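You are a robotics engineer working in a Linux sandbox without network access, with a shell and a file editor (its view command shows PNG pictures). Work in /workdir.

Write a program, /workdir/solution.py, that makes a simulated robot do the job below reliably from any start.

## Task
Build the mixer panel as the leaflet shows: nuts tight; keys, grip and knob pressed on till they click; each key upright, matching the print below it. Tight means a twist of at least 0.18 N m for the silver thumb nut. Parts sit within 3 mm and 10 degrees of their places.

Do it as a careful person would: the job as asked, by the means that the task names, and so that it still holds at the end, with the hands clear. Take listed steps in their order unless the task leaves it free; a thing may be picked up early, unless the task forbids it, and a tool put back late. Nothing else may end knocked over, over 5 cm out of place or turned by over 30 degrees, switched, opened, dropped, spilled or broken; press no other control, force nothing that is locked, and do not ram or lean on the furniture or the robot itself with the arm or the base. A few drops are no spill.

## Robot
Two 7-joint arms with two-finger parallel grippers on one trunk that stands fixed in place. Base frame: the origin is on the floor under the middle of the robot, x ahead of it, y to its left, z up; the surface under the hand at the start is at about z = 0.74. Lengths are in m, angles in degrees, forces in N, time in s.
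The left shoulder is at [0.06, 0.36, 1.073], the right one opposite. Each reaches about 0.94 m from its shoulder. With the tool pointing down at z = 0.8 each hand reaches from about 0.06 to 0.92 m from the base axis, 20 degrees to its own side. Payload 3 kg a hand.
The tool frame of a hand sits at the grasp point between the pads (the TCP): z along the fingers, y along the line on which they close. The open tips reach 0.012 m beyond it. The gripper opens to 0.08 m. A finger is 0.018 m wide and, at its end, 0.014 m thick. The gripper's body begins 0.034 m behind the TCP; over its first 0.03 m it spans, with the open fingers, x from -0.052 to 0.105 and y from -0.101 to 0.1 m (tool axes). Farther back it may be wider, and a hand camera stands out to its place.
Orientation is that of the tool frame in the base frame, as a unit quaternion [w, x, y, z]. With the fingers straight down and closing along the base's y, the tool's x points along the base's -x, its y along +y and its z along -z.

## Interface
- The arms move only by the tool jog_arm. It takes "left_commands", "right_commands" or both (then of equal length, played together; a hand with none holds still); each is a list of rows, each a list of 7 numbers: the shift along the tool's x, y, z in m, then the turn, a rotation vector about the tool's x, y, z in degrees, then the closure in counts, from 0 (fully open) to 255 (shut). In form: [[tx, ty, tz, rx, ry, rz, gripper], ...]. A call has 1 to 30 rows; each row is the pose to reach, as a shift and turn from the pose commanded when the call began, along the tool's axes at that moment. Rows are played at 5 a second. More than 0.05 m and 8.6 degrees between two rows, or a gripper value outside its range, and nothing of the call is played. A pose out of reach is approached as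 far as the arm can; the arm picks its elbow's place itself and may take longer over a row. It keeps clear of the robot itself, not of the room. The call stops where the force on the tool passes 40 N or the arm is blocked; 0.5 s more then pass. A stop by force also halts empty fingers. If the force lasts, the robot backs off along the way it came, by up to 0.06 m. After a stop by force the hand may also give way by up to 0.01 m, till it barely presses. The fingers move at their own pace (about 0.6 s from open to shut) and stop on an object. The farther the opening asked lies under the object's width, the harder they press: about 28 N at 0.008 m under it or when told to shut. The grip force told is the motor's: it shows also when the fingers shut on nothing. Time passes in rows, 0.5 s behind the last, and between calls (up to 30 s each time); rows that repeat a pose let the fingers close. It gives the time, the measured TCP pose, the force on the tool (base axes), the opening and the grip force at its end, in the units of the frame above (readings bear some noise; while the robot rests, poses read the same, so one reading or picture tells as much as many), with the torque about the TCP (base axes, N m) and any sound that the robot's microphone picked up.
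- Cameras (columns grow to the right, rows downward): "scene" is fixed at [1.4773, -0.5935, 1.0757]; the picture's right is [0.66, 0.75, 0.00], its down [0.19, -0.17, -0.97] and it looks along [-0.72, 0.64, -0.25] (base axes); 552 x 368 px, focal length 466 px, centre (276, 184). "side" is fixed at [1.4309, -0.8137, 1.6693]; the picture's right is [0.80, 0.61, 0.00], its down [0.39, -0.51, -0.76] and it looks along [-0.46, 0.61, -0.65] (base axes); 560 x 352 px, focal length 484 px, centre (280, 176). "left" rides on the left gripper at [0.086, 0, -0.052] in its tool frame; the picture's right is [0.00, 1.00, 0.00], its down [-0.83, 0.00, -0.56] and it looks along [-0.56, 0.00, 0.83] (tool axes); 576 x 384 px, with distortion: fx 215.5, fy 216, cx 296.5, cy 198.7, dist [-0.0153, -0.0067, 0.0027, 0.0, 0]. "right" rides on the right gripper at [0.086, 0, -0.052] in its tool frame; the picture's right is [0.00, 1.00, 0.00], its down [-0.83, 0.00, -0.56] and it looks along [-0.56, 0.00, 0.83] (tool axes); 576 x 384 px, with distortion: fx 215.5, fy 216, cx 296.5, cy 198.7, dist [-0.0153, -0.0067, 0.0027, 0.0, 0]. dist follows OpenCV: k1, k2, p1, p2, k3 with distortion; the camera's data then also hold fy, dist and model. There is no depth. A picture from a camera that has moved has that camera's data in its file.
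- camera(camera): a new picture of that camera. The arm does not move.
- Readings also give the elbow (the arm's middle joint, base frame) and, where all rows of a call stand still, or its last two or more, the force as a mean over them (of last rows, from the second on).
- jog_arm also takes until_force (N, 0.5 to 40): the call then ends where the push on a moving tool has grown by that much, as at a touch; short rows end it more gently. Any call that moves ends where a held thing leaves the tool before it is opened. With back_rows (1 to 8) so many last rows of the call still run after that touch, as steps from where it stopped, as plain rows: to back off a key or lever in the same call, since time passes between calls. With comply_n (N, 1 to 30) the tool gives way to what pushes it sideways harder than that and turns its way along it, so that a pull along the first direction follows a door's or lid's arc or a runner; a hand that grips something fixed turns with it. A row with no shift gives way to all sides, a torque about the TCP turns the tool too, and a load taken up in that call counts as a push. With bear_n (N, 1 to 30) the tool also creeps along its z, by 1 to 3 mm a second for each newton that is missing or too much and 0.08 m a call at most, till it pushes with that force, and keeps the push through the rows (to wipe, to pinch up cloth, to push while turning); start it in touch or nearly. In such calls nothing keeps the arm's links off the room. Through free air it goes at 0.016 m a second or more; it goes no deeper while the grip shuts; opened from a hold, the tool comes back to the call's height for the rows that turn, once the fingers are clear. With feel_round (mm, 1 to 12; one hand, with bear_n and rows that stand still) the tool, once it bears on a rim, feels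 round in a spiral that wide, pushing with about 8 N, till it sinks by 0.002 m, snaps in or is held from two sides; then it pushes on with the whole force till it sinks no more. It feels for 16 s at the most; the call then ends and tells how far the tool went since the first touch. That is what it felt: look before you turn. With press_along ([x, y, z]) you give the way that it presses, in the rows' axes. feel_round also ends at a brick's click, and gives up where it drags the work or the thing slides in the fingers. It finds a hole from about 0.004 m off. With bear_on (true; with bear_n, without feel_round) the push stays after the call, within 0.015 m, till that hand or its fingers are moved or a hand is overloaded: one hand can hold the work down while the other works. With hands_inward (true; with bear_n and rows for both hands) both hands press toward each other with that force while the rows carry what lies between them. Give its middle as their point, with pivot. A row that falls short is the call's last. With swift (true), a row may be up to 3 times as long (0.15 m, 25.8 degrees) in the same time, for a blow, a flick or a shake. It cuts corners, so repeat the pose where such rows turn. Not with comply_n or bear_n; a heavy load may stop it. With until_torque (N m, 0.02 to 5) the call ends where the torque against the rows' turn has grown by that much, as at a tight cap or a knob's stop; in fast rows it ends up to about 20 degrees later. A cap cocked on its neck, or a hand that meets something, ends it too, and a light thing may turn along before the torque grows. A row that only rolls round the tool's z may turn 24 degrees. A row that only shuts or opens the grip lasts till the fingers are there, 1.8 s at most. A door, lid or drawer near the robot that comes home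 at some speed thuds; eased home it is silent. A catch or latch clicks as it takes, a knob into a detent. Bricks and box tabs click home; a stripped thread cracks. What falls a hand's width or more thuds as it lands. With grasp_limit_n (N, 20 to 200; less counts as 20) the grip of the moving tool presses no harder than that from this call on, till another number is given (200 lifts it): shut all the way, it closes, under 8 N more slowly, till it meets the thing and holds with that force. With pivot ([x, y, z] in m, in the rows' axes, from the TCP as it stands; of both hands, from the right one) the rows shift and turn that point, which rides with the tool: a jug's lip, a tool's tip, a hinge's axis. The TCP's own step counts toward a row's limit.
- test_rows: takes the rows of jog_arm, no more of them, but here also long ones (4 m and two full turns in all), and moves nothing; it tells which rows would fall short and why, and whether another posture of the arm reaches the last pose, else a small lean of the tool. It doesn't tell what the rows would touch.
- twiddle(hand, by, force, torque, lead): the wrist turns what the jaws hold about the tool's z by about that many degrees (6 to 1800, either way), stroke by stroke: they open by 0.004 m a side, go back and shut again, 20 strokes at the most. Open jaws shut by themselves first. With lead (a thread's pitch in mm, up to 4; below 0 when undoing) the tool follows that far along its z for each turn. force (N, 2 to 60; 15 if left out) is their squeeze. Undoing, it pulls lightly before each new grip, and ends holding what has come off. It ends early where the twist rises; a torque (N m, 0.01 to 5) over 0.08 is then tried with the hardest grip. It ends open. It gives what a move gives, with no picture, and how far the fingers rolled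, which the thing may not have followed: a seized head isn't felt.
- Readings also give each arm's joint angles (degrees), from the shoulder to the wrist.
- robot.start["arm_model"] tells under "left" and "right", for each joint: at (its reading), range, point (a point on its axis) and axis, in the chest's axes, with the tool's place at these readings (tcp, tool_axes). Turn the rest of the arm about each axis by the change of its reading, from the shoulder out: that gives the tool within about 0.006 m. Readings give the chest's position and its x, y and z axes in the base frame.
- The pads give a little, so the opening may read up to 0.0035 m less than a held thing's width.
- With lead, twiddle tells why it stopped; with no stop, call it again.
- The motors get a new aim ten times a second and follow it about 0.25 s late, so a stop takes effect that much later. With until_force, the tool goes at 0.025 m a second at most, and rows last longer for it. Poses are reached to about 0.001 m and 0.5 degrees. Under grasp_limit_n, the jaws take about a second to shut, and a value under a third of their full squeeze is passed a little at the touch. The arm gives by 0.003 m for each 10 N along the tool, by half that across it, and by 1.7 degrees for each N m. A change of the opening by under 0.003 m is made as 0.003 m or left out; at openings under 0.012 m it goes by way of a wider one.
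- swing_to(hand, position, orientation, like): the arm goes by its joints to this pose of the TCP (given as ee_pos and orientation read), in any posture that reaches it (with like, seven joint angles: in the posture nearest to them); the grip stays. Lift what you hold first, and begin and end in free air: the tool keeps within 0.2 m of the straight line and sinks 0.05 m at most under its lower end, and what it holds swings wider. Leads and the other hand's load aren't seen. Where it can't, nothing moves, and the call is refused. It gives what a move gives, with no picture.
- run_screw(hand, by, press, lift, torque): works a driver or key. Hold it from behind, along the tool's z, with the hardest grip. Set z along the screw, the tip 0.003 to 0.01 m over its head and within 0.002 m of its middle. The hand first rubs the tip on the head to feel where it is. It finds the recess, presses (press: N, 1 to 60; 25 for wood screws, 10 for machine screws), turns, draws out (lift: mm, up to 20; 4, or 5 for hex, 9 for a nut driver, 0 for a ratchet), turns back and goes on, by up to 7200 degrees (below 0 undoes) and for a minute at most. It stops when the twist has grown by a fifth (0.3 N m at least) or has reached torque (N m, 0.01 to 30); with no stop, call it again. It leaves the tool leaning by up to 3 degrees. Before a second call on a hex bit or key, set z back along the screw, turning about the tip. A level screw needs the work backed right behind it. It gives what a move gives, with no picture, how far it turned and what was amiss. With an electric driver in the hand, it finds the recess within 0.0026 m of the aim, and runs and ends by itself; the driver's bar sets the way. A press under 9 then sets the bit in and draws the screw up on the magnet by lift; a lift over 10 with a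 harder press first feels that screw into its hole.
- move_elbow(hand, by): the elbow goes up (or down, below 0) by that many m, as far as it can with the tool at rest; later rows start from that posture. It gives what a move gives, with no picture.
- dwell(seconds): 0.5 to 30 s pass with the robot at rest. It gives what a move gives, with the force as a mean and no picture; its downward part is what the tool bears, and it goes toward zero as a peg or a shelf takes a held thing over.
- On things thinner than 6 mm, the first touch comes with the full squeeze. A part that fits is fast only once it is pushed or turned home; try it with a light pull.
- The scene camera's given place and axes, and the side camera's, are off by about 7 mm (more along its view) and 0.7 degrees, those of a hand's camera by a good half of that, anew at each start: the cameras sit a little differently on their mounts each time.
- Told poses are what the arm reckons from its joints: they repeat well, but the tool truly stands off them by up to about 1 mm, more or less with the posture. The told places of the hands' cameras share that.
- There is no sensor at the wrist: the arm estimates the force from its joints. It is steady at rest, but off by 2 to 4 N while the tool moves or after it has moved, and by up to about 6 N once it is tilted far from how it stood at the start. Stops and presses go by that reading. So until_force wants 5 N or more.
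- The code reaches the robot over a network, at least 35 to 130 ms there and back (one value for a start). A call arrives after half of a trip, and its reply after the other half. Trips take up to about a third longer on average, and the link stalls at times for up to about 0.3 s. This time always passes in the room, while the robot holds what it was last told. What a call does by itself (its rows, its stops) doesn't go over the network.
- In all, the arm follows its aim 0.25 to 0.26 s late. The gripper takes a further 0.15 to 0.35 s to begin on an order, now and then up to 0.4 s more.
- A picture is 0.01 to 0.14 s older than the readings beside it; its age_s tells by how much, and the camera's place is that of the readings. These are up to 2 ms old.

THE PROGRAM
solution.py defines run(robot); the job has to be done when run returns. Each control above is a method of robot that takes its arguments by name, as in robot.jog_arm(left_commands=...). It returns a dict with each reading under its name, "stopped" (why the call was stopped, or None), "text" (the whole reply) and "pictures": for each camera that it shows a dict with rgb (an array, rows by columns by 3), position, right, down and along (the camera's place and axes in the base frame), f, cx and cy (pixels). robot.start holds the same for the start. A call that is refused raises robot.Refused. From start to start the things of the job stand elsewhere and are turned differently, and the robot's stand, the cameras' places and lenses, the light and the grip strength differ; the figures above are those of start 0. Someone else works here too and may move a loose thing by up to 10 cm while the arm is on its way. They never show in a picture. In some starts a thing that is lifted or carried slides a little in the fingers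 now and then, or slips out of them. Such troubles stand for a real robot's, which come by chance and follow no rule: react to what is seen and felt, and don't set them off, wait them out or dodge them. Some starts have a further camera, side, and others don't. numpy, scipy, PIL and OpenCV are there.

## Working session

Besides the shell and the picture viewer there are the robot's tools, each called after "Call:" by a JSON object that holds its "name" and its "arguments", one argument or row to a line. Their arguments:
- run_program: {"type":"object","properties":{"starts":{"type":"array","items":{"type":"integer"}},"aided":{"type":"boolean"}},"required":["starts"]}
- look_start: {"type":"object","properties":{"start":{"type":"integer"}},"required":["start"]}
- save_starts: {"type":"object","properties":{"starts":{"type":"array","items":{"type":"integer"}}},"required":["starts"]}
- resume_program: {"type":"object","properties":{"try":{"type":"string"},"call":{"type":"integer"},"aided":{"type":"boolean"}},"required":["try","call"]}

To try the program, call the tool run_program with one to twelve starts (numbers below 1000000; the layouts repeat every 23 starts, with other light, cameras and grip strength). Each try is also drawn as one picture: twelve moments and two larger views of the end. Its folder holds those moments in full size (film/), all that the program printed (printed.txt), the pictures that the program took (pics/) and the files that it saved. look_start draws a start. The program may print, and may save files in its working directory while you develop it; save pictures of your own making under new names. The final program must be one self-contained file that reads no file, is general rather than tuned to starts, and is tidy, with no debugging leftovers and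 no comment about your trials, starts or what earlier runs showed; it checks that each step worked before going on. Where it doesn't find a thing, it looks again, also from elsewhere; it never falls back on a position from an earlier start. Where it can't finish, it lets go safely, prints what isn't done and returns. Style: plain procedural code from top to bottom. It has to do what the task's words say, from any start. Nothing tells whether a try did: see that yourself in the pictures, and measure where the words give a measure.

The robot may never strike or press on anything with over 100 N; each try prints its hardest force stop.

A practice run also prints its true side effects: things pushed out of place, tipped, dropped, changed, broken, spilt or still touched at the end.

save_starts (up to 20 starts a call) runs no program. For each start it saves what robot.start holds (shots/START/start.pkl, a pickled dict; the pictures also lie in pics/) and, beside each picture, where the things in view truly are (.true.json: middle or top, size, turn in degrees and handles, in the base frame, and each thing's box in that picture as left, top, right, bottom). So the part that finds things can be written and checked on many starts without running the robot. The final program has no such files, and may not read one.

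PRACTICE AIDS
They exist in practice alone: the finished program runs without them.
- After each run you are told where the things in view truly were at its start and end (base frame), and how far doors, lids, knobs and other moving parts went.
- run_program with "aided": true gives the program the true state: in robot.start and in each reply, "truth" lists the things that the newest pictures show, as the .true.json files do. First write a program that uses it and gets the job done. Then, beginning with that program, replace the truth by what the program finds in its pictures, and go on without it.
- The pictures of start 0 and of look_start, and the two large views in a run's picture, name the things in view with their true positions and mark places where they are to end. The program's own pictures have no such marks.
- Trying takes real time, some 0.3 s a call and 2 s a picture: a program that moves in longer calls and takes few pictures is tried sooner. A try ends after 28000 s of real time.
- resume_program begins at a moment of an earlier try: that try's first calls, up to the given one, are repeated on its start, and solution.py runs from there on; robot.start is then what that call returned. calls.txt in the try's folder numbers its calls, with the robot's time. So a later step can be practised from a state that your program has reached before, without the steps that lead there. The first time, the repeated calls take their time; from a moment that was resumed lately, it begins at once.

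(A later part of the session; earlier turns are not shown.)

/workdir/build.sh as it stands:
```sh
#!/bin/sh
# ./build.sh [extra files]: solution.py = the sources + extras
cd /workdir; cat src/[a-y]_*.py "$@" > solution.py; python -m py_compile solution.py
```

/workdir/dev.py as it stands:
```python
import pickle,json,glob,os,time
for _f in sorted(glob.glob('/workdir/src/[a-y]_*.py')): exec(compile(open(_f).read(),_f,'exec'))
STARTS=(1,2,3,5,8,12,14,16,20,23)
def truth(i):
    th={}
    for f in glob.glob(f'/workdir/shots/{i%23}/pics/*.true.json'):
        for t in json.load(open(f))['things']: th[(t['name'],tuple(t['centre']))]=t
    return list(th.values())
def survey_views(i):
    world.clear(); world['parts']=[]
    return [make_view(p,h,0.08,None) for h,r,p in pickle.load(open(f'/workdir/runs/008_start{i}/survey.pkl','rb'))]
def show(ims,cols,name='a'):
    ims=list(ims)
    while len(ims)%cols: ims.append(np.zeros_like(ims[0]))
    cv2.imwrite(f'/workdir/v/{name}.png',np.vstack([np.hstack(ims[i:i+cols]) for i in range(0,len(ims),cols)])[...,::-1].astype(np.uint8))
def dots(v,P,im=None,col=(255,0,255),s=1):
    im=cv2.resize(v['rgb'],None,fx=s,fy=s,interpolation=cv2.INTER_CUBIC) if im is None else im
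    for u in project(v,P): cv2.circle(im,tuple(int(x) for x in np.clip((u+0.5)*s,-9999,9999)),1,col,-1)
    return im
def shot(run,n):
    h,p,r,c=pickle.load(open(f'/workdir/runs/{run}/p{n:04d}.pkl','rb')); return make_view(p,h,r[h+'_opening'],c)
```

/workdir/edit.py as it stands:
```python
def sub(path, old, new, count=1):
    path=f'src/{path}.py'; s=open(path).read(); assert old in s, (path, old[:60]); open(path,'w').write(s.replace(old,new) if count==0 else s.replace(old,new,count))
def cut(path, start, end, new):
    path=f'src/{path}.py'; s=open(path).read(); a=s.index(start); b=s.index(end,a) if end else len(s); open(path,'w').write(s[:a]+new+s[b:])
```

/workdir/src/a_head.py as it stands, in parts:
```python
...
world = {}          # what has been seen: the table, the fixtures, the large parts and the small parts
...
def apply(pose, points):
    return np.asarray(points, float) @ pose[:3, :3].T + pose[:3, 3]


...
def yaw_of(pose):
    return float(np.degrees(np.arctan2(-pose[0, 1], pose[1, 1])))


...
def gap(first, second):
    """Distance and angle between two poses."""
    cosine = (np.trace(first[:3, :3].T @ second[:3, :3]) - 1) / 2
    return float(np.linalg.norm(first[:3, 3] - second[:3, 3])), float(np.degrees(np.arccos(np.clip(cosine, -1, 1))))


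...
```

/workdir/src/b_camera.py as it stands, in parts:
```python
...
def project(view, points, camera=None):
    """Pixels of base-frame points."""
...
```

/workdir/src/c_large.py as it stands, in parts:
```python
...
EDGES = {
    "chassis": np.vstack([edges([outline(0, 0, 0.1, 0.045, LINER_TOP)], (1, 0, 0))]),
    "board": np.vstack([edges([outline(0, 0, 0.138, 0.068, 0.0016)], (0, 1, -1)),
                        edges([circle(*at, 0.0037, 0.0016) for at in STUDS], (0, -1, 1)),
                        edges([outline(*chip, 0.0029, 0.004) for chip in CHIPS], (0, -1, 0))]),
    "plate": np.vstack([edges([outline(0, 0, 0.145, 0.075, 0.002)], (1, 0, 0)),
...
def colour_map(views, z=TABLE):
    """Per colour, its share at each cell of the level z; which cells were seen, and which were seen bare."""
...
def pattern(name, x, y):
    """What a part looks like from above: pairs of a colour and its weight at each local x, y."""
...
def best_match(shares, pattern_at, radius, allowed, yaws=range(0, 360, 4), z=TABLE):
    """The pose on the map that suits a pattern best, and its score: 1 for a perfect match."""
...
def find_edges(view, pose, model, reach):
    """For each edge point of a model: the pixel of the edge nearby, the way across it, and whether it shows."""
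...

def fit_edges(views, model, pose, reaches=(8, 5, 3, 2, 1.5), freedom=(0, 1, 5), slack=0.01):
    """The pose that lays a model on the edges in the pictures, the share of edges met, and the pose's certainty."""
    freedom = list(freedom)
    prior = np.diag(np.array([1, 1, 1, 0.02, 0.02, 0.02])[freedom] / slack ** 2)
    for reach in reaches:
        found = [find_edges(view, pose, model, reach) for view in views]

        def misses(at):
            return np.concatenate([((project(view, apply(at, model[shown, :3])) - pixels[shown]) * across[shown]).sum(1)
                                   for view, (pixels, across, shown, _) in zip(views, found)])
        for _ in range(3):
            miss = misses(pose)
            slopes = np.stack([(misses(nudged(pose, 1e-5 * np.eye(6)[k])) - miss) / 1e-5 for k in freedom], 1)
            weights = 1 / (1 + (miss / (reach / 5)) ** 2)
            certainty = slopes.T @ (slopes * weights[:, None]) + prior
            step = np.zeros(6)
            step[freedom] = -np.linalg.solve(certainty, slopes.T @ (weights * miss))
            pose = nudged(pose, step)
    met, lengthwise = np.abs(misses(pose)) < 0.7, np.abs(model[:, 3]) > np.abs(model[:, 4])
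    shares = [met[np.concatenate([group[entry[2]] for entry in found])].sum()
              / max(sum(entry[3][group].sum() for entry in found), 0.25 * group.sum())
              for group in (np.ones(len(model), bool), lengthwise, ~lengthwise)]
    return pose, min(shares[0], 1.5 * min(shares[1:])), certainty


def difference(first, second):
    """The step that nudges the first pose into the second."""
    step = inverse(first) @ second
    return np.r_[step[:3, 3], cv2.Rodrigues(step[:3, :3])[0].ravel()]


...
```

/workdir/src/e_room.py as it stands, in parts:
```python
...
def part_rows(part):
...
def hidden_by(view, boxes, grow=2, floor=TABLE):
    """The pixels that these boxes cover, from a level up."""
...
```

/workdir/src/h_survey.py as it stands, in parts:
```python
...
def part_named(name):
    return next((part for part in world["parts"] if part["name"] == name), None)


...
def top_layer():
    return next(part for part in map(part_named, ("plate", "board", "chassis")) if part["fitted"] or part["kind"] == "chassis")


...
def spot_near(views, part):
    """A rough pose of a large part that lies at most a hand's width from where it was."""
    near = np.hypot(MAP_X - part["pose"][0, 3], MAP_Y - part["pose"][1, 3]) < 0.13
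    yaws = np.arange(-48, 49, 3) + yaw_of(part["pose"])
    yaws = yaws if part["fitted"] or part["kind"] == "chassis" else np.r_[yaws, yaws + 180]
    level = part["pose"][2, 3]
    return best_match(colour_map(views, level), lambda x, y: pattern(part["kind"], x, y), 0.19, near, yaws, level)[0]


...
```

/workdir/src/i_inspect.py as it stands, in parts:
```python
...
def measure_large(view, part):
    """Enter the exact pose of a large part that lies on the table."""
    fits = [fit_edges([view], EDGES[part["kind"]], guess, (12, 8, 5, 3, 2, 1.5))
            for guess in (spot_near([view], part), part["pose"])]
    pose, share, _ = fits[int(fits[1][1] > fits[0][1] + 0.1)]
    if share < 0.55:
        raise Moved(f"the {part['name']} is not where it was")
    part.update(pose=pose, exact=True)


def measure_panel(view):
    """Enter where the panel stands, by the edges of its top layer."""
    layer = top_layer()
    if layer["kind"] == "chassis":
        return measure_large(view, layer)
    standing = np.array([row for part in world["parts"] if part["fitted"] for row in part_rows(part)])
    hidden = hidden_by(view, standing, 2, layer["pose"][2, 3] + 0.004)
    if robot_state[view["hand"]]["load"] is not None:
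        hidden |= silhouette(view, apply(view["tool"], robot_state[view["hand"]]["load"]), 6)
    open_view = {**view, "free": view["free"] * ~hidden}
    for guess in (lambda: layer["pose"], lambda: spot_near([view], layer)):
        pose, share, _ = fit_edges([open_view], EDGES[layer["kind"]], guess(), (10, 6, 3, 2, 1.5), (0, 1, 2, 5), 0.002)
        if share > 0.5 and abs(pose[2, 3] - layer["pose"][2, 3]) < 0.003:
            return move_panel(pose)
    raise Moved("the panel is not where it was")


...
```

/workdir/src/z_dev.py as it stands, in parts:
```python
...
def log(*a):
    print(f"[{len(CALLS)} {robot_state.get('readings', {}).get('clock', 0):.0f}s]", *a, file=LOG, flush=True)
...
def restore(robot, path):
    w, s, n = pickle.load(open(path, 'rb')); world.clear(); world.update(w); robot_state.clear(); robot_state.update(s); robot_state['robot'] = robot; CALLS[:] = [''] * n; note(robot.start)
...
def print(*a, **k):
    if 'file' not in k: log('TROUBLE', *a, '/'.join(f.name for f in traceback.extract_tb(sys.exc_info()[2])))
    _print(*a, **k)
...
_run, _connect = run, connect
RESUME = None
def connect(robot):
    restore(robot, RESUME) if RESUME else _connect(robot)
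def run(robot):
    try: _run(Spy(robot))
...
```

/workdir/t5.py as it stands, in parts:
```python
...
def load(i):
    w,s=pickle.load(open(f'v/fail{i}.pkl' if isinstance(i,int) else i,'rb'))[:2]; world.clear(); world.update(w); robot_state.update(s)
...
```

View /workdir/v/a.png

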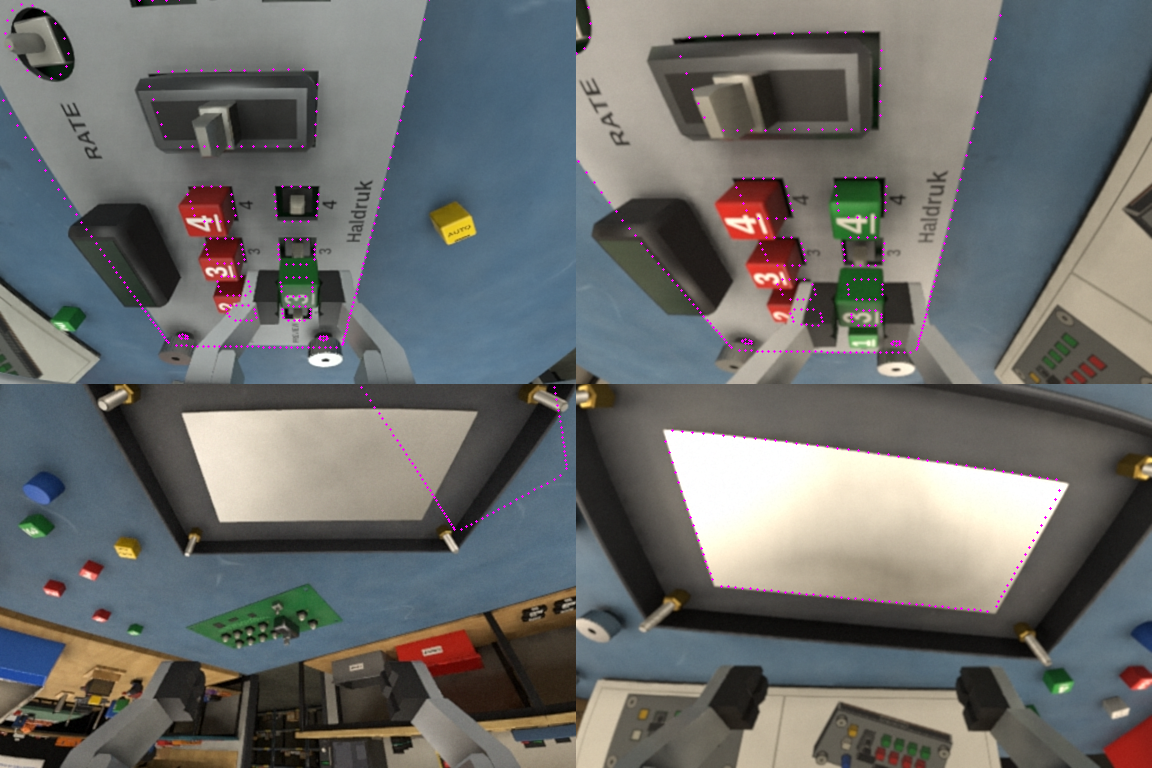

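```bash
cd /workdir; cat > t10.py <<'E'
from t5 import *
def shares(view,model,pose):
    px,ac,shown,sight=find_edges(view,pose,model,1.5)
    miss=((project(view,apply(pose,model[:,:3]))-px)*ac).sum(1); L=np.abs(model[:,3])>np.abs(model[:,4])
    return [(int(((np.abs(miss)<.7)&shown&g).sum()),int((sight&g).sum()),int(g.sum())) for g in (L,~L)]
for run,n,cp in (('017_start7',328,12),('017_start9',521,14),('017_start9',491,13)):
    load(f'runs/{run}/cp_{cp}.pkl'); v=shot(run,n); layer=top_layer()
    standing = np.array([row for part in world["parts"] if part["fitted"] for row in part_rows(part)])
    hidden = hidden_by(v, standing, 2, layer["pose"][2, 3] + 0.004)
    ov={**v,'free':v['free']*~hidden}
    pose,share,c=fit_edges([ov], EDGES['plate'], layer['pose'], (10, 6, 3, 2, 1.5), (0, 1, 2, 5), 0.002)
    print(share,difference(layer['pose'],pose).round(4),shares(ov,EDGES['plate'],pose),np.sqrt(np.diag(np.linalg.inv(c))).round(5))
for run,n,cp in (('017_start9',152,1),('017_start9',188,2)):
    load(f'runs/{run}/cp_{cp}.pkl'); v=shot(run,n); ch=part_named('chassis')
    if cp==1: ch['pose']=best_match(colour_map([v]),lambda x,y:pattern('chassis',x,y),.19,world['inland']>0)[0]
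    for g in (spot_near([v],ch),ch['pose']):
        pose,share,c=fit_edges([v],EDGES['chassis'],g,(12,8,5,3,2,1.5)); print(g[:2,3].round(4),yaw_of(g),pose[:2,3].round(4),yaw_of(pose),share,shares(v,EDGES['chassis'],pose))
        pose,share,c=fit_edges([v],EDGES['chassis'],g,(12,8,5,3,2,1.5),(0,1,2,5)); print('   z',pose[:3,3].round(4),share)
E
python3 t10.py; grep -n "measure_large\|TROUBLE" runs/017_start9/log.txt | head -30 | cut -c1-170
```

```text
0.4838709677419355 [-0.0011 -0.0004 -0.0015  0.      0.      0.0037] [(49, 50, 216), (15, 23, 186)] [1.10e-04 9.00e-05 1.00e-04 1.74e-03]
0.06451612903225806 [-0.0004  0.0004 -0.0001  0.      0.     -0.0008] [(35, 35, 216), (2, 2, 186)] [0.00031 0.0001  0.00013 0.00225]
0.6129032258064516 [ 0.0005 -0.0005 -0.0001  0.      0.      0.0004] [(50, 52, 216), (19, 21, 186)] [0.00014 0.0001  0.0001  0.00191]
[ 0.76  -0.065] 45.00000000000001 [ 0.7581 -0.0539] 50.78692966408947 0.9913793103448276 [(79, 80, 80), (36, 36, 36)]
   z [ 0.7582 -0.054   0.7395] 1.0
[ 0.765 -0.065] 48.00000000000001 [ 0.7581 -0.0539] 50.78458423679808 0.9913793103448276 [(79, 80, 80), (36, 36, 36)]
   z [ 0.7582 -0.054   0.7395] 1.0
[0.685 0.005] -90.56188066824731 [ 0.6874 -0.0035] -96.76769872618614 0.5344827586206896 [(44, 80, 80), (18, 36, 36)]
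   z [ 0.6874 -0.0049  0.7415] 1.0
[ 0.6876 -0.0035] -96.5618806682473 [ 0.6874 -0.0035] -96.77061552619905 0.5172413793103449 [(43, 80, 80), (18, 36, 36)]
   z [ 0.6874 -0.0049  0.7415] 1.0
54:[49 97s] >> measure_large ('chassis', '[790.0, 53.2, 740.0] y5.4 t0.0') 1.2s
199:[143 290s] >> measure_large ('chassis', '[790.1, 53.3, 740.0] y-174.6 t0.0') 0.6s
212:[152 310s] TROUBLE the chassis is not where it was attempt/place_chassis/bring_chassis/inspect_panel/g/measure_panel/g/measure_large
225:[163 334s] >> measure_large ('chassis', '[757.8, -55.0, 740.0] y-129.5 t0.0') 0.8s
230:[166 346s] >> measure_large ('chassis', '[757.4, -53.6, 740.0] y-129.3 t0.0') 0.8s
242:[174 364s] >> measure_large ('chassis', '[687.6, -3.5, 740.0] y-96.6 t0.0') 0.6s
250:[177 374s] >> measure_large ('board', '[923.2, -308.6, 740.0] y81.0 t0.0') 0.5s
253:[179 376s] >> measure_large ('board', '[923.1, -308.6, 740.0] y81.0 t0.0') 0.5s
263:[185 389s] >> measure_large ('board', '[795.7, -322.5, 740.0] y80.9 t0.0') 0.5s
268:[188 397s] TROUBLE the chassis is not where it was attempt/fit_flat/inspect_panel/g/measure_panel/g/measure_large
283:[200 428s] >> measure_large ('chassis', '[687.4, -3.7, 740.0] y-96.8 t0.0') 0.8s
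289:[203 436s] >> measure_large ('board', '[795.8, -322.6, 740.0] y80.9 t0.0') 0.5s
317:[222 474s] >> measure_large ('plate', '[849.4, 343.8, 740.0] y79.2 t0.0') 0.9s
323:[226 484s] >> measure_large ('plate', '[849.2, 343.7, 740.0] y79.2 t0.0') 0.9s
781:[521 1626s] TROUBLE the panel is not where it was attempt/press_on/bring_over/bring_over/g/measure_panel
819:[549 1682s] TROUBLE the panel is not where it was attempt/press_on/bring_over/bring_over/g/measure_panel
857:[577 1737s] TROUBLE the panel is not where it was attempt/press_on/bring_over/bring_over/g/measure_panel
894:[604 1790s] TROUBLE the panel is not where it was attempt/press_on/bring_over/bring_over/g/measure_panel
931:[631 1845s] TROUBLE the panel is not where it was attempt/press_on/bring_over/bring_over/g/measure_panel
971:[660 1900s] TROUBLE the panel is not where it was attempt/press_on/bring_over/bring_over/g/measure_panel
1008:[687 1954s] TROUBLE the panel is not where it was attempt/press_on/bring_over/bring_over/g/measure_panel
1020:[694 1970s] TROUBLE giving up. Not done: pressing on a green part, pressing on a green part, pressing on a yellow part, pressing on a white part, pressing on a knob 
```

```bash
cd /workdir; python3 - <<'E'
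from edit import *
sub('c_large','''freedom=(0, 1, 5), slack=0.01):
    """The pose that lays a model on the edges in the pictures, the share of edges met, and the pose's certainty."""''','''freedom=(0, 1, 5), slack=0.01, least=0.25):
    """The pose that lays a model on the edges in the pictures, the share of edges met, and the pose's certainty.

    The share is that of the edges in sight, but of no less than the least share of all.
    """''')
sub('c_large','0.25 * group.sum())','least * group.sum())')
sub('i_inspect','''    fits = [fit_edges([view], EDGES[part["kind"]], guess, (12, 8, 5, 3, 2, 1.5))
            for guess in (spot_near([view], part), part["pose"])]
    pose, share, _ = fits[int(fits[1][1] > fits[0][1] + 0.1)]
    if share < 0.55:
''','''    model = EDGES[part["kind"]]
    fits = [fit_edges([view], model, guess, (12, 8, 5, 3, 2, 1.5)) for guess in (spot_near([view], part), part["pose"])]
    pose = fits[int(fits[1][1] > fits[0][1] + 0.1)][0]
    afloat, share, _ = fit_edges([view], model, pose, (3, 2, 1.5), (0, 1, 2, 5))
    if share < 0.55 or abs(afloat[2, 3] - pose[2, 3]) > 0.003:
''')
sub('i_inspect','''    for guess in (lambda: layer["pose"], lambda: spot_near([view], layer)):
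        pose, share, _ = fit_edges([open_view], EDGES[layer["kind"]], guess(), (10, 6, 3, 2, 1.5), (0, 1, 2, 5), 0.002)
        if share > 0.5 and abs(pose[2, 3] - layer["pose"][2, 3]) < 0.003:
''','''    for guess, least, reach in ((lambda: layer["pose"], 0.0, 0.003), (lambda: layer["pose"], 0.15, 0.03),
                                (lambda: spot_near([view], layer), 0.15, 0.2)):
        pose, share, _ = fit_edges([open_view], EDGES[layer["kind"]], guess(), (10, 6, 3, 2, 1.5), (0, 1, 2, 5), 0.002, least)
        if share > 0.5 and abs(pose[2, 3] - layer["pose"][2, 3]) < 0.003 and gap(pose, layer["pose"])[0] < reach:
''')
sub('c_large','''    shares = [met[np.concatenate([group[entry[2]] for entry in found])].sum()
              / max(sum(entry[3][group].sum() for entry in found), least * group.sum())''','''    shares = [(met[np.concatenate([group[entry[2]] for entry in found])].sum() + 1)
              / (max(sum(entry[3][group].sum() for entry in found), least * group.sum()) + 1)''')
sub('h_survey','np.arange(-48, 49, 3) + yaw_of','np.arange(-87, 88, 3) + yaw_of')
E
grep -n "DONE" runs/017_start7/log.txt runs/017_start9/log.txt | tail -14 | cut -c1-100; sed -n 196,226p runs/017_start9/log.txt | cut -c1-220; cat src/k_shift.py
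```

```text
runs/017_start9/log.txt:50:[46 85s] DONE survey ()
runs/017_start9/log.txt:245:[174 364s] DONE place_chassis ()
runs/017_start9/log.txt:312:[219 464s] DONE fit_flat ('board',)
runs/017_start9/log.txt:345:[240 513s] DONE fit_flat ('plate',)
runs/017_start9/log.txt:385:[267 705s] DONE screw_on ((-0.128, -0.058),)
runs/017_start9/log.txt:422:[290 891s] DONE screw_on ((-0.128, 0.058),)
runs/017_start9/log.txt:464:[318 1084s] DONE screw_on ((0.128, -0.058),)
runs/017_start9/log.txt:525:[359 1327s] DONE screw_on ((0.128, 0.058),)
runs/017_start9/log.txt:550:[375 1357s] DONE press_on ('red',)
runs/017_start9/log.txt:578:[392 1387s] DONE press_on ('red',)
runs/017_start9/log.txt:625:[421 1445s] DONE press_on ('red',)
runs/017_start9/log.txt:651:[437 1476s] DONE press_on ('red',)
runs/017_start9/log.txt:698:[467 1529s] DONE press_on ('green',)
runs/017_start9/log.txt:746:[498 1586s] DONE press_on ('green',)
[141 282s] jog_arm right 13 look_from/travel/travel  [498.9, -498.5, 1100.1] F [-0.3, -0.6, -1.4] o 0.0275 0.1  
[142 286s] jog_arm left 17 inspect_panel/look_from/travel  [754.2, 64.2, 878.6] F [-0.1, -1.2, -1.4] o 0.0799 0.1  
[143 290s] camera left bring_chassis/inspect_panel/look_from/look
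[143 290s] >> measure_large ('chassis', '[790.1, 53.3, 740.0] y-174.6 t0.0') 0.6s
[143 290s] >> measure_panel [790.1, 53.3, 740.0] y-174.6 t0.0 0.6s
[144 290s] jog_arm left 5 place_chassis/bring_chassis/travel  [656.5, 97.8, 809.2] F [-0.4, 0.5, -0.8] o 0.0241 0.0  
[145 292s] jog_arm left 10 bring_chassis/g/lower {'until_force': 12} [657.3, 98.1, 778.9] F [0.7, 1.5, 0.1] o 0.0241 0.0  
       left joints allow a turn about the tool's z of: [250.0, -140.0]
[145 295s] >> lower 0.9 1.1s
[146 295s] jog_arm left 3 place_chassis/bring_chassis/set_jaws  [657.3, 98.2, 779.0] F [0.7, 1.6, 0.2] o 0.0129 0.1  
[147 296s] jog_arm left 30 attempt/place_chassis/bring_chassis  [621.1, -113.9, 779.1] F [2.8, 7.5, 0.2] o 0.0143 2.8  
[148 303s] jog_arm left 4 attempt/place_chassis/bring_chassis  [613.6, -141.3, 779.5] F [-0.4, -0.5, -0.2] o 0.0129 0.1  
[149 305s] jog_arm left 3 place_chassis/bring_chassis/set_jaws  [613.9, -141.1, 779.7] F [-0.3, -0.6, -0.3] o 0.0241 0.0  
[150 306s] jog_arm left 3 place_chassis/bring_chassis/slide  [614.3, -141.2, 814.2] F [-1.0, 0.6, -0.1] o 0.0241 0.1  
[151 307s] jog_arm left 6 inspect_panel/look_from/travel  [748.1, -78.7, 911.0] F [-0.3, -1.7, -1.0] o 0.0796 0.1  
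[152 310s] camera left bring_chassis/inspect_panel/look_from/look
[152 310s] TROUBLE the chassis is not where it was attempt/place_chassis/bring_chassis/inspect_panel/g/measure_panel/g/measure_large
[153 310s] jog_arm left 12 search/overview/travel  [740.6, 220.4, 1119.6] F [-0.3, 0.0, -1.1] o 0.0796 0.1  
[154 314s] camera left g/search/overview/look
[155 314s] jog_arm left 8 search/overview/travel  [520.6, 330.2, 1119.9] F [-1.3, -0.2, 0.2] o 0.0796 0.1  
[156 316s] camera left g/search/overview/look
[157 316s] jog_arm left 6 overview/travel/travel  [500.8, 501.3, 1100.1] F [2.1, -0.7, 0.0] o 0.0796 0.0  
[158 318s] jog_arm right 12 search/overview/travel  [739.2, -221.0, 1122.2] F [-0.1, -2.5, -1.6] o 0.0799 0.1  
[159 322s] camera right g/search/overview/look
[160 322s] jog_arm right 8 search/overview/travel  [519.7, -330.3, 1121.1] F [-0.1, -2.4, -2.6] o 0.0799 0.1  
[161 325s] camera right g/search/overview/look
[161 325s] >> search green green green green grip knob nut nut nut nut red red red red white yellow 15.0s
[162 325s] jog_arm right 14 inspect/look_from/travel  [767.4, -53.6, 885.7] F [-0.3, -2.3, -1.6] o 0.0799 0.1  
[163 334s] camera right place_chassis/inspect/look_from/look
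[163 334s] >> measure_large ('chassis', '[757.8, -55.0, 740.0] y-129.5 t0.0') 0.8s
[163 334s] >> plan_strokes [(8, 8, '[683.6, 0.6, 740.0] y-98.0 t0.0')] 2.1s


# ---------------------------------------------------------------- making room

UPRIGHT_REACH = 0.775   # how far from its shoulder a hand works with the fingers straight down


def footprint_row(kind, pose, margin=0.0):
    return box_row(pose, (0, 0, *HALF_SIZE[kind], 0.05), margin)


def solid_rows(part):
    """The boxes that a large part has to stay clear of when it slides."""
    return boxes_of(fixture_rows(), [footprint_row(other["kind"], other["pose"]) for other in world["parts"]
                                     if other["kind"] in BLOCKS and other is not part and not other["fitted"]])


def in_the_way(zone):
    """The loose small parts that lie in a zone of boxes."""
    return [part for part in loose_parts()
            if distances(place_of(part)[None], zone).min() < (0.026 if part["kind"] == "grip" else 0.015)]


def free_spots(part, zone, prices):
    """Places on the table with room round them, outside a zone; the cheapest first."""
    spots = np.stack([MAP_X, MAP_Y, np.full_like(MAP_X, TABLE)], -1)[::3, ::3].reshape(-1, 3)
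    reach = np.min([stretch(hand, spots) for hand in HANDS], 0)
    spots = spots[(cell_values(world["inland"], spots) > 0.04) & (reach < 0.84) & (reach > 0.3) & (spots[:, 0] > 0.3)]
    room = distances(spots, np.vstack([obstacles(part), zone])).min(1) - (0.012 if part["kind"] == "grip" else 0)
    spots, room = spots[room > 0.022], room[room > 0.022]
    cramped = (0.07 - distances(spots, boxes_of(fixture_rows())).min(1, initial=1)).clip(0)
    chosen = []
    for spot in spots[np.argsort(prices(spots) + (0.045 - room).clip(0) * 25 + 15 * cramped)]:
        if all(np.linalg.norm(spot - other) > 0.028 for other in chosen):
            chosen.append(spot)
            yield spot


def set_aside(part, zone, prices, then=None, rolls=None):
    """Move a small part to a free spot; then(pose) tells whether what is to follow can be done from there."""
    kind = part["kind"]
    rolls = rolls or [0 if is_upright(part["pose"]) else 90]
    taking = workable(part, ways_to_hold(kind, part["pose"]), "source", twins(kind, part["pose"]), 16)
    for spot in itertools.islice(free_spots(part, zone, prices), 25 if taking else 0):
        targets = [resting(kind, *spot[:2], yaw, roll) for yaw in range(0, 360, 15) for roll in rolls]
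        for _ in range(1 if kind in ("nut", "knob") else 8):
            plan = best_way(part, taking, "target", targets)
            if plan is None:
                break
            if then is None or then(plan["target"]):
                carry_to_table(part, plan)
                return True
            targets = [target for target in targets if gap(target, plan["target"])[1] > 25]
    return False


def prices_near(place, hands=None):
    """Prices of spots: low near a place, and where one hand works easily, or else each of the given hands."""
    def prices(spots):
        shortfalls = {hand: (0.04 - cell_values(work_margin(hand), spots)).clip(0) for hand in HANDS}
        if hands is None:
            return np.linalg.norm(spots - place, axis=1) + 3 * np.minimum(*shortfalls.values())
        return 0.2 * np.linalg.norm(spots - place, axis=1) + sum(8 * shortfalls[hand] for hand in hands)
    return prices


def clear_out(zone, reserved):
    """Move the small parts that lie in a zone to spots outside the reserved one."""
    while in_the_way(zone):
        for part in sorted(in_the_way(zone), key=lambda p: min(effort(h, tool_pose(place_of(p), 0)) for h in HANDS)):
            if not confirm(part) or set_aside(part, np.vstack([zone, reserved]), prices_near(place_of(part))):
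                break
        else:
            if not make_room_round(in_the_way(zone)[0], np.vstack([zone, reserved])):
                raise NoWay("a small part can't be moved out of the way")


def make_room_round(part, zone):
    """Move a neighbour away from a small part that no hand can take. Tells whether there was one to move."""
    place = place_of(part)
    around = boxes_of(zone, [box_row(flat_pose(*place[:2], 0), (0, 0, 0.04, 0.04, 0.02), 0)])
    for other in sorted(loose_parts(), key=lambda other: np.linalg.norm(place_of(other) - place))[1:]:
        if np.linalg.norm(place_of(other) - place) < 0.06 and (not confirm(other) or set_aside(other, around, prices_near(place))):
            return True
    return False


# ---------------------------------------------------------------- sliding the chassis into reach

SLIDING_RADIUS = 0.135  # the lever of the table's friction against turning
STROKE_STEP = 0.02


def placed(states, points):
    """Points of the chassis, for states of x, y and yaw in radians."""
    cos, sin = np.cos(states[:, 2:]), np.sin(states[:, 2:])
    x, y = np.array(points)[:, :2].T
    return np.stack([states[:, :1] + cos * x - sin * y, states[:, 1:2] + sin * x + cos * y], -1)


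def local_places(states, points):
    """Where places on the table lie in the chassis' frame, for each state."""
    cos, sin = np.cos(states[:, 2:]), np.sin(states[:, 2:])
    x, y = np.moveaxis(points - states[:, None, :2], -1, 0)
    return np.stack([cos * x + sin * y, cos * y - sin * x], -1)


def room_map(boxes):
    """Per cell, the distance to these boxes at the table's level."""
    cells = np.stack([MAP_X, MAP_Y, np.full_like(MAP_X, TABLE)], -1).reshape(-1, 3)
    return np.min([distances(cells, np.array([box]))[:, 0] for box in boxes] + [np.full(len(cells), 1.0)], 0).reshape(MAP_X.shape)


def work_margin(hand):
    """Per cell, by how much the hand can work there with the fingers straight down; below 0 where it can't."""
    if hand not in world["margins"]:
        fixtures, cells = boxes_of(fixture_rows()), np.stack([MAP_X, MAP_Y], -1)
        coarse = np.full(MAP_X[::5, ::5].shape, 0.05, np.float32)
        for cell in map(tuple, np.argwhere(stretch(hand, cells[::5, ::5]) < UPRIGHT_REACH + 0.03)):
            place = np.append(cells[::5, ::5][cell], TABLE + 0.04)
            arm = posture(hand, tool_pose(place, bearing(hand, place)))
            if arm is not None:
                coarse[cell] = least_distance(arm["limbs"], fixtures, LIMB_RADIUS)
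        world["margins"][hand] = np.min([ndimage.map_coordinates(coarse, np.indices(MAP_X.shape) / 5, order=1, mode="nearest") - 0.01,
                                        UPRIGHT_REACH - stretch(hand, cells), stretch(hand, cells) - 0.3, MAP_X - 0.27,
                                        room_map(fixtures) - 0.068], 0)
    return world["margins"][hand]


def common_ground():
    """Places on the table where one hand can pass a small part to the other."""
    both = (np.minimum(*map(work_margin, HANDS)) > 0.004) & (world["inland"] > 0.04)
    return np.c_[MAP_X[both], MAP_Y[both], np.full(both.sum(), TABLE)]


def work_left():
    """The places on the panel where something is still to be done."""
    done = [part["name"] for part in small_parts() if part["fitted"]]
    return [stud for stud in STUDS if not (nut_on(stud) or {}).get("tight")] \
        + [place for name, place in PLACES.items() if name not in done]


def flats_left():
    return [part for part in map(part_named, HANDLES) if not part["fitted"]]


def margin_of(states):
    """By how much the work left lies where the hands can do it, and the chassis leaves common ground free."""
    margin = cell_values(np.maximum(*map(work_margin, HANDS)), placed(states, work_left())).min(1)
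    if len(common_ground()):
        ends = cv2.convexHull(common_ground()[:, :2].astype(np.float32))[:, 0]
        margin = np.minimum(margin, (np.abs(local_places(states, ends)) - HALF_SIZE["chassis"]).max((1, 2)) - 0.04)
    return margin


def drawbacks(states, least):
    """What it costs, in strokes, to go on with the chassis standing so; infinite where the next work can't be done.

    For the board and the plate alone it may stand where it has to be moved on from. It should not bar their
    way, nor stand beyond the hand on whose side they lie.
    """
    margin = margin_of(states)
    costs = np.where(margin > least, 60 * (0.015 - margin).clip(0), 9 if flats_left() else np.inf)
    for part in flats_left():
        place = apply(part["pose"], [*HANDLES[part["kind"]], 0])
        own = [hand for hand in HANDS if cell_values(work_margin(hand), place) > 0.02] \
            or [min(HANDS, key=lambda hand: stretch(hand, place))]
        reached = {hand: cell_values(work_margin(hand), placed(states, [HANDLES[part["kind"]]])[:, 0]) > least for hand in HANDS}
        costs += np.where(np.any([reached[hand] for hand in own], 0), 0, np.where(reached["left"] | reached["right"], 3, np.inf))
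        crossed = np.vstack([apply(pose, outline(0, 0, *HALF_SIZE[part["kind"]], 0, 0.05)[:, :3]) for pose in corridor(part)])
        barring = np.abs(local_places(states[costs < np.inf], crossed[:, :2])) - HALF_SIZE["chassis"] < 0.005 + least
        costs[costs < np.inf] += 12 * barring.all(-1).any(1)
    return costs


def spread(states):
    """States as points whose distance tells how far the studs have to go."""
    return np.c_[states[:, :2], 0.14 * np.cos(states[:, 2]), 0.14 * np.sin(states[:, 2])]


def dragged(states, studs, pulls):
    """The states after these studs are pulled a short way: the chassis trails like a sledge on a rope."""
    for _ in range(2):
        cos, sin = np.cos(states[:, 2]), np.sin(states[:, 2])
        lever = np.c_[cos * studs[:, 0] - sin * studs[:, 1], sin * studs[:, 0] + cos * studs[:, 1]]
        yaw = states[:, 2] + (lever[:, 0] * pulls[:, 1] - lever[:, 1] * pulls[:, 0]) / 2 / (SLIDING_RADIUS ** 2 + (lever ** 2).sum(1))
        cos, sin = np.cos(yaw), np.sin(yaw)
        states = np.c_[states[:, :2] + lever + pulls / 2
                       - np.c_[cos * studs[:, 0] - sin * studs[:, 1], sin * studs[:, 0] + cos * studs[:, 1]], yaw]
    return states


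def plan_strokes(chassis, banned):
    """Pulls on the studs that bring the chassis into reach: for each the stud and the poses on the way."""
    start = np.array([[*chassis["pose"][:2, 3], np.radians(yaw_of(chassis["pose"]))]])
    best = (drawbacks(start, -0.004)[0] - 1, [])
    if best[0] < 1:
        return []
    fixtures = room_map(fixture_rows())
    rim = outline(0, 0, *HALF_SIZE["chassis"], 0, 0.04)[:, :2].tolist() + (np.sign(STUDS) * HALF_SIZE["chassis"]).tolist()
    room = np.minimum(room_map(solid_rows(chassis)), world["inland"])
    needed = np.minimum(0.02, cell_values(room, placed(start, rim))[0] - 0.004)
    goals = np.stack(np.meshgrid(np.arange(0.3, 0.85, 0.01), np.arange(-0.5, 0.5, 0.02), np.radians(range(0, 360, 6))), -1)
    goals = goals.reshape(-1, 3)[cell_values(room, placed(goals.reshape(-1, 3), rim)).min(1) > 0.02]
    goals = KDTree(np.c_[spread(goals), drawbacks(goals, 0.002).clip(0, 300) / 35])
    small = np.array([place_of(part)[:2] for part in loose_parts()]).reshape(-1, 2)
    moves = np.array([(*stud, *(STROKE_STEP * heading(angle)[:2])) for stud in STUDS for angle in range(0, 360, 20)])
    beam, paths, costs, touched = start, [[]], np.zeros(1), np.zeros((1, len(small)), bool)
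    for depth in range(9):
        parent, move = (index.ravel() for index in np.indices((len(beam), len(moves))))
        states, cost, swept, ends = beam[parent], costs[parent] + 1, touched[parent], []
        first = placed(states, STUDS)[np.arange(len(move)), move // 18]
        for count in range(1, 13):
            states = dragged(states, moves[move, :2], moves[move, 2:])
            stud = first + count * moves[move, 2:]
            reach = np.min([np.maximum(stretch(hand, first), stretch(hand, stud)) for hand in HANDS], 0)
            good = (cell_values(room, placed(states, rim)) > needed).all(1) & (reach < 0.835) & (stud[:, 0] > 0.25) \
                & (np.minimum(cell_values(fixtures, stud), cell_values(fixtures, first)) > 0.045)
            if depth == 0:
                good &= ~np.isin(move, banned)
            swept = swept | (np.abs(local_places(states, small)) - HALF_SIZE["chassis"] < 0.035).all(-1)
            parent, move, states, cost, swept, first, reach = (
                column[good] for column in (parent, move, states, cost, swept, first, reach))
            ends.append((parent, move, np.full(len(move), count), states, cost + 0.04 * count + 8 * (reach - 0.78).clip(0), swept))
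        parent, move, count, states, cost, swept = (np.concatenate(column) for column in zip(*ends))
        if not len(states):
            break
        total = cost + 0.8 * swept.sum(1) + drawbacks(states, 0.002)
        if total.min() < best[0]:
            k = np.argmin(total)
            best = (total[k], paths[parent[k]] + [(move[k], count[k])])
        if cost.min() + 1 + 0.8 * swept[np.argmin(total)].sum() > best[0]:
            break
        order = np.argsort(cost + 0.4 * swept.sum(1) + 35 * goals.query(np.c_[spread(states), np.zeros(len(states))])[0])
        keep = order[np.sort(np.unique((states[order] / [0.02, 0.02, 0.08]).round(), axis=0, return_index=True)[1])[:200]]
        beam, costs, touched = states[keep], cost[keep], swept[keep]
        paths = [paths[parent[k]] + [(move[k], count[k])] for k in keep]
    if best[0] == np.inf:
        raise NoWay("the chassis can't be brought into reach")
    strokes, state = [], start
    for move, count in best[1]:
        poses = [flat_pose(*state[0, :2], np.degrees(state[0, 2]))]
        for _ in range(count):
            state = dragged(state, moves[[move], :2], moves[[move], 2:])
            poses.append(flat_pose(*state[0, :2], np.degrees(state[0, 2])))
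        strokes.append((move, moves[move, :2], poses))
    return strokes


def hook_for(stud):
    """The tool's height and the jaws' opening for pulling at a stud. The jaws stay loose: a pinched stud jams."""
    if nut_on(stud):
        return 0.047, 2 * NUT_RADIUS + 0.006
    return (0.0445 if part_named("plate")["fitted"] else 0.038), 0.013


def stud_grip(stud, poses):
    """A hand and its poses for pulling a stud along; None if no hand can."""
    moving = [part for part in world["parts"] if part["fitted"] or part["kind"] == "chassis"]
    others, choices, (height, opening) = obstacles(*moving), [], hook_for(stud)
    own = [boxes_of(*(part_rows({**part, "pose": pose @ inverse(panel()) @ part["pose"]}) for part in moving)) for pose in poses]
    way = unit(apply(poses[-1], [*stud, 0]) - apply(poses[0], [*stud, 0]))
    for hand, yaw, pitch in itertools.product(HANDS, range(0, 360, 15), (0, -15, 20, 32)):
        dip = 0.009 * abs(np.sin(np.radians(pitch))) * part_named("plate")["fitted"]
        tools = [tool_pose(apply(pose, [*stud, height - 0.005 + dip]), yaw, pitch) @ pose_of([0, 0, -0.005]) for pose in poses]
        arms = [posture(hand, tool) for tool in (tools[0], tools[-1])]
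        along_pads = abs(way @ heading(yaw))
        if all(arms) and abs(arms[0]["roll"] - arms[1]["roll"]) < 120:
            choices.append((max(arm["strain"] for arm in arms) + abs(pitch) / 20 + effort(hand, tools[0]) / 4
                            + 4 * along_pads ** 2, hand, tools))
    for _, hand, tools in sorted(choices, key=lambda choice: choice[0]):
        if all(clearance(hand, tool, opening + 0.011, rows) > -0.0005 and clearance(hand, tool, opening + 0.011, others) > 0.004
               for tool, rows in zip(tools, own)):
            return hand, tools
    return None


def corridor(part):
    """The poses through which the board or the plate may have to come closer."""
    hand = min(HANDS, key=lambda hand: stretch(hand, place_of(part)))
    way = max(0.0, stretch(hand, apply(part["pose"], [*HANDLES[part["kind"]], 0])) - 0.77)
    return [shifted(part["pose"], -share * way * heading(bearing(hand, place_of(part)))) for share in (0, 0.5, 1)]


def corridors():
    return boxes_of([footprint_row(part["kind"], pose) for part in flats_left() for pose in corridor(part)])


def wedged(pose, parts=None):
    """The small parts that would lie in a narrow gap between a fixture and the chassis at this pose."""
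    return [part for part in parts or loose_parts()
            if distances(place_of(part)[None], boxes_of(fixture_rows())).min(initial=1) < 0.05
            and distances(place_of(part)[None], boxes_of([footprint_row("chassis", pose)])).min() < 0.09]


def bring_chassis():
    """Slide the chassis, a stud at a time, to where the hands reach what is to be done next."""
    chassis, banned = part_named("chassis"), []
    for _ in range(30):
        strokes = plan_strokes(chassis, banned)
        if not strokes:
            return
        move, stud, poses = strokes[0]
        zone = np.array([footprint_row("chassis", pose, 0.018) for pose in poses[1:]])
        reserved = boxes_of([footprint_row("chassis", pose, 0.025) for stroke in strokes for pose in stroke[2]], corridors())
        for part in wedged(poses[-1]) + wedged(strokes[-1][2][-1]):
            if wedged(poses[-1], [part]) + wedged(strokes[-1][2][-1], [part]) and confirm(part):
                set_aside(part, reserved, prices_near(place_of(part)))
        clear_out(zone, reserved)
        grip = stud_grip(stud, poses)
        if grip is None:
            banned.append(move)
            continue
        (hand, tools), opening = grip, hook_for(stud)[1]
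        inspect_panel([hand], tools[0])
        if gap(panel(), poses[0])[0] > 0.006 or gap(panel(), poses[0])[1] > 2:
            continue
        start = shifted(tools[0], apply(panel(), [*stud, 0]) - apply(poses[0], [*stud, 0]))
        travel(hand, raised(start, 0.03), opening + 0.011)
        if lower(hand, start, 0, 12) > 0.003:
            raise Moved("something is in the way at the chassis' stud")
        set_jaws(hand, opening)
        way = line(start, shifted(tools[-1], 0.003 * unit((tools[-1] - start)[:3, 3])), 0.008)
        play(hand, line(start, way[0], 0.003) + way[1:] + way[-1:])
        move_panel(poses[np.argmin([gap(tool, tcp(hand))[0] for tool in tools])])
        set_jaws(hand, opening + 0.011)
        slide(hand, raised(robot_state[hand]["aim"], 0.035))
        inspect_panel([hand])
        banned = []
    raise Trouble("the chassis does not come into reach")


# ---------------------------------------------------------------- bringing the board or the plate into reach

def rim_of(kind, pose):
    return apply(pose, np.vstack([outline(0, 0, *HALF_SIZE[kind], 0, 0.02)[:, :3],
                                  np.c_[np.sign(STUDS) * HALF_SIZE[kind], np.zeros(4)]]))


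def fingertip_drag(part, hand, shift):
    """The tool's pose and opening for pressing both fingertips on bare spots of a flat part; None if there is none."""
    kind, pose = part["kind"], part["pose"]
    uneven = BLOCKS[kind][1:] + ([(*at, 0.007, 0.007, 0) for at in KEY_PLACES.values()] + [(*FADER_PLACE, 0.01, 0.027, 0),
                                 (*KNOB_PLACE, 0.007, 0.007, 0)] if kind == "plate" else [])
    spots = np.array(list(itertools.product(np.arange(-0.13, 0.131, 0.01), np.arange(-0.0675, 0.068, 0.0025), [0.0])))
    outward, choices = bearing(hand, place_of(part)), []
    for yaw, opening in itertools.product(np.arange(0, 360, 15) + yaw_of(pose), (0.08, 0.05, 0.025)):
        arm = (opening / 2 + 0.007) * heading(yaw + 90 - yaw_of(pose))
        bare = np.ones(len(spots), bool)
        for tips in (spots - arm, spots + arm):
            bare &= within(*tips.T[:2], (0, 0, *HALF_SIZE[kind]), -0.007)
            bare &= ~np.any([within(*tips.T[:2], block, 0.013 if block[4] else 0.005) for block in uneven], 0)
        places = apply(pose, spots[bare])
        lever = np.abs((places - place_of(part)) @ unit(cross(UP, shift))) / (opening / 2 + 0.007)
        facing = np.cos(np.radians(yaw - outward))
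        for pitch in (0, -18, 22, 34):
            excess = stretch(hand, places) + 0.2 * facing * np.sin(np.radians(pitch)) - 0.755
            costs = 0.6 * lever + (excess.clip(0) / 0.025) ** 2 + abs(pitch) / 25 + (0.08 - opening) * 15
            choices += [(costs[k], places[k], yaw, pitch, opening) for k in np.argsort(costs)[:3] if excess[k] < 0.05]
    others = obstacles(part)
    for _, place, yaw, pitch, opening in sorted(choices, key=lambda choice: choice[0])[:300]:
        tool = tool_pose(np.zeros(3), yaw, pitch)
        tip = min(apply(tool, [[x, 0, 0.012] for x in (-0.009, 0, 0.009)]), key=lambda point: point[2] + 1e-4 * abs(point[0]))
        tool[:3, 3] = place + 0.002 * UP - (tip if pitch else -0.012 * UP)
        if all(clearance(hand, shifted(tool, share * shift + 0.0035 * UP), opening,
                         np.vstack([others, part_rows({**part, "pose": shifted(pose, share * shift)})])) > 0
               for share in (0, 0.5, 1)) and posture(hand, tool) and posture(hand, raised(tool, 0.04)):
            return tool, opening
    return None


def drag_closer(part, hand):
    """Press on a flat part with both fingertips and draw it to where the hand reaches its handle."""
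    kind, solids = part["kind"], solid_rows(part)
    handle = apply(part["pose"], [*HANDLES[kind], 0])
    needed = np.minimum(0.015, distances(rim_of(kind, part["pose"]), solids).min(1) - 0.003)
    choices = []
    for angle in np.arange(-90, 91, 10) + bearing(hand, handle) + 180:
        for length in np.arange(0.01, 0.4, 0.01):
            rim = rim_of(kind, shifted(part["pose"], length * heading(angle)))
            if (distances(rim, solids).min(1) < needed).any() or cell_values(world["inland"], rim).min() < 0.005:
                break
            left = stretch(hand, handle + length * heading(angle)) - 0.755
            if left < 0 or left < stretch(hand, handle) - 0.785:
                zone = np.array([footprint_row(kind, shifted(part["pose"], way * heading(angle)), 0.008)
                                 for way in np.linspace(0.01, length, 8)])
                choices.append((length + 0.08 * len(in_the_way(zone)) + 8 * max(0.0, left), length * heading(angle), zone))
            if left < 0:
                break
    for _, shift, zone in sorted(choices, key=lambda choice: choice[0])[:12]:
        if in_the_way(zone):
            clear_out(zone, np.vstack([corridors(), footprint_row("chassis", part_named("chassis")["pose"], 0.01)]))
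        press = fingertip_drag(part, hand, shift)
        if press is None:
            continue
        tool, opening = press
        before = part["pose"]
        inspect(part, [hand], tool)
        if gap(before, part["pose"])[0] > 0.005 or gap(before, part["pose"])[1] > 2:
            return
        travel(hand, raised(tool, 0.03), opening)
        if lower(hand, tool, 0.003, 6) < 0.003:
            start = tcp(hand)
            robot_state[hand]["aim"] = start
            play(hand, [start] * 4 + line(start, shifted(start, shift), 0.008), bear_n=12,
                 press_along=[float(value) for value in -start[2, :3]])
            part["pose"] = shifted(part["pose"], (tcp(hand) - start)[:3, 3] * [1, 1, 0])
        slide(hand, raised(tcp(hand), 0.04))
        inspect(part, [hand])
        return
    raise NoWay(f"the {part['name']} can't be drawn closer")


def turn_on_table(part, target):
    """Put a flat part down anew, so that a hand can take it from there to the target."""
    kind, solids = part["kind"], solid_rows(part)
    handle, choices = apply(part["pose"], [*HANDLES[kind], 0]), []
    ways = [(hand, hold) for hand in HANDS for hold, _, cost in holds(kind, target) if cost < 1]
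    first = [(hand, hold) for hand, hold in ways if posture(hand, part["pose"] @ hold)]
    last = [(hand, hold) for hand, hold in ways if posture(hand, target @ hold)]
    for x, y, yaw in itertools.product(np.arange(-0.24, 0.13, 0.03), np.arange(-0.39, 0.4, 0.03), range(0, 360, 15)):
        pose = flat_pose(handle[0] + x, handle[1] + y, yaw) @ pose_of([-HANDLES[kind][0], -HANDLES[kind][1], 0])
        choices.append((np.hypot(x, y) + gap(pose, part["pose"])[1] / 900, pose))
    fitting = []
    for cost, pose in sorted(choices, key=lambda choice: choice[0]):
        rim = rim_of(kind, pose)
        if cell_values(world["inland"], rim).min() > 0.005 and distances(rim, solids).min() > 0.015 \
                and all(any(posture(hand, pose @ hold) for hand, hold in ends) for ends in (first, last)):
            zone = np.array([footprint_row(kind, pose, 0.008)])
            fitting.append((cost + 0.08 * len(in_the_way(zone)), pose, zone))
            if len(fitting) == 150:
                break
    for _, pose, zone in sorted(fitting, key=lambda choice: choice[0])[:40]:
        if plan_carry(part, part["pose"], [pose]) and plan_carry(part, pose, [target], True):
            clear_out(zone, np.array([footprint_row("chassis", part_named("chassis")["pose"], 0.01)]))
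            plan = plan_carry(part, part["pose"], [pose])
            if plan is not None:
                carry_to_table(part, plan)
                return
    raise NoWay(f"no hand can take the {part['name']} to its place")


def plan_flat(part, target):
    """A plan to carry a flat part to the target; the part is drawn closer or turned till there is one."""
    for _ in range(6):
        plan = plan_carry(part, part["pose"], [target], True)
        handle = apply(part["pose"], [*HANDLES[part["kind"]], 0])
        hand = min(HANDS, key=lambda hand: stretch(hand, handle))
        far = stretch(hand, handle) > 0.77
        if plan is not None and (plan["cost"] < 4.5 or not far):
            return plan
        if far:
            try:
                drag_closer(part, hand)
            except Trouble:
                if plan is None:
                    raise
                return plan
        else:
            turn_on_table(part, target)
    raise Trouble(f"the {part['name']} does not come into reach")
```

```bash
cd /workdir; python3 - <<'E'
s=open('src/z_dev.py').read()
s=s.replace("""    restore(robot, RESUME) if RESUME else _connect(robot)
""","""    st = robot.start
    if not RESUME or st.get('clock') == 0: return _connect(robot)
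    def miss(path):
        s = pickle.load(open('/workdir/runs/' + path + '.pkl', 'rb'))[1]
        if 'clock' in st: return abs(st['clock'] - s['readings']['clock']) + np.abs(np.subtract(st['left_ee_pos'], s['readings']['left_ee_pos'])).sum()
        return min(np.abs(np.subtract(p['position'], s[h]['view']['picture']['position'])).sum() for h, p in st['pictures'].items())
    path = min(RESUME, key=miss); restore(robot, '/workdir/runs/' + path + '.pkl'); log('RESUMED', path, miss(path))
""")
open('src/z_dev.py','w').write(s)
E
grep DONE runs/017_start7/log.txt | tail -3; echo "RESUME=['017_start9/cp_14','017_start7/cp_12']" > r.py; ./build.sh src/z_dev.py r.py
```

```text
[279 1085s] DONE press_on ('red',)
[296 1119s] DONE press_on ('red',)
[315 1149s] DONE press_on ('red',)
```

Call:
{"name": "resume_program", "arguments": {
  "try": "017_start9",
  "call": 498
}}

```text
start 9: the program ran to its end; ended at 1853 s after 136 calls; force stops 0; side effects: none; picture: runs/018_start9/film.png
truly, at the start (base frame, m): panel chassis middle [0.789, 0.053, 0.76], turned -175.0 degrees; circuit board middle [0.923, -0.308, 0.763], turned 81.0 degrees; face plate middle [0.849, 0.343, 0.752], turned 79.0 degrees; silver thumb nut middle [0.706, 0.33, 0.748], turned 131.0 degrees; silver thumb nut middle [0.532, 0.327, 0.748], turned 91.0 degrees; silver thumb nut middle [0.616, 0.215, 0.748], turned 177.0 degrees; silver thumb nut middle [0.706, 0.189, 0.748], turned -28.0 degrees; red key cap middle [0.666, -0.191, 0.748], turned 77.0 degrees; red key cap middle [0.64, -0.442, 0.748], turned 108.0 degrees; red key cap middle [0.679, -0.139, 0.748], turned 178.0 degrees; red key cap middle [0.753, -0.089, 0.748], turned -136.0 degrees; green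 key cap middle [0.471, -0.192, 0.748], turned -69.0 degrees; green key cap middle [0.832, -0.095, 0.748], turned -123.0 degrees; green key cap middle [0.606, -0.309, 0.748], turned -33.0 degrees; green key cap middle [0.543, -0.191, 0.748], turned 106.0 degrees; white key cap middle [0.703, -0.091, 0.748], turned 177.0 degrees
truly, at the end (base frame, m): panel chassis middle [0.686, -0.004, 0.76], turned -96.0 degrees; circuit board middle [0.687, -0.003, 0.781], turned -96.0 degrees; face plate middle [0.685, -0.003, 0.778], turned -97.0 degrees; silver thumb nut middle [0.614, -0.124, 0.777], turned 86.0 degrees; silver thumb nut middle [0.729, -0.138, 0.777], turned -106.0 degrees; silver thumb nut middle [0.758, 0.117, 0.777], turned 169.0 degrees; silver thumb nut middle [0.643, 0.13, 0.777], turned -61.0 degrees; red key cap middle [0.701, 0.086, 0.775], turned -96.0 degrees; red key cap middle [0.697, 0.054, 0.775], turned -97.0 degrees; red key cap middle [0.693, 0.022, 0.775], turned -97.0 degrees; red key cap middle [0.69, -0.01, 0.775], turned -97.0 degrees; green key cap middle [0.661, 0.09, 0.775], turned -97.0 degrees; green key cap middle [0.657, 0.058, 0.775], turned -97.0 degrees; green key cap middle [0.654, 0.027, 0.775], turned -96.0 degrees; green key cap middle [0.65, -0.005, 0.775], turned -97.0 degrees; white key cap middle [0.68, -0.093, 0.775], turned -97.0 degrees
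steps 20 calls 634
```

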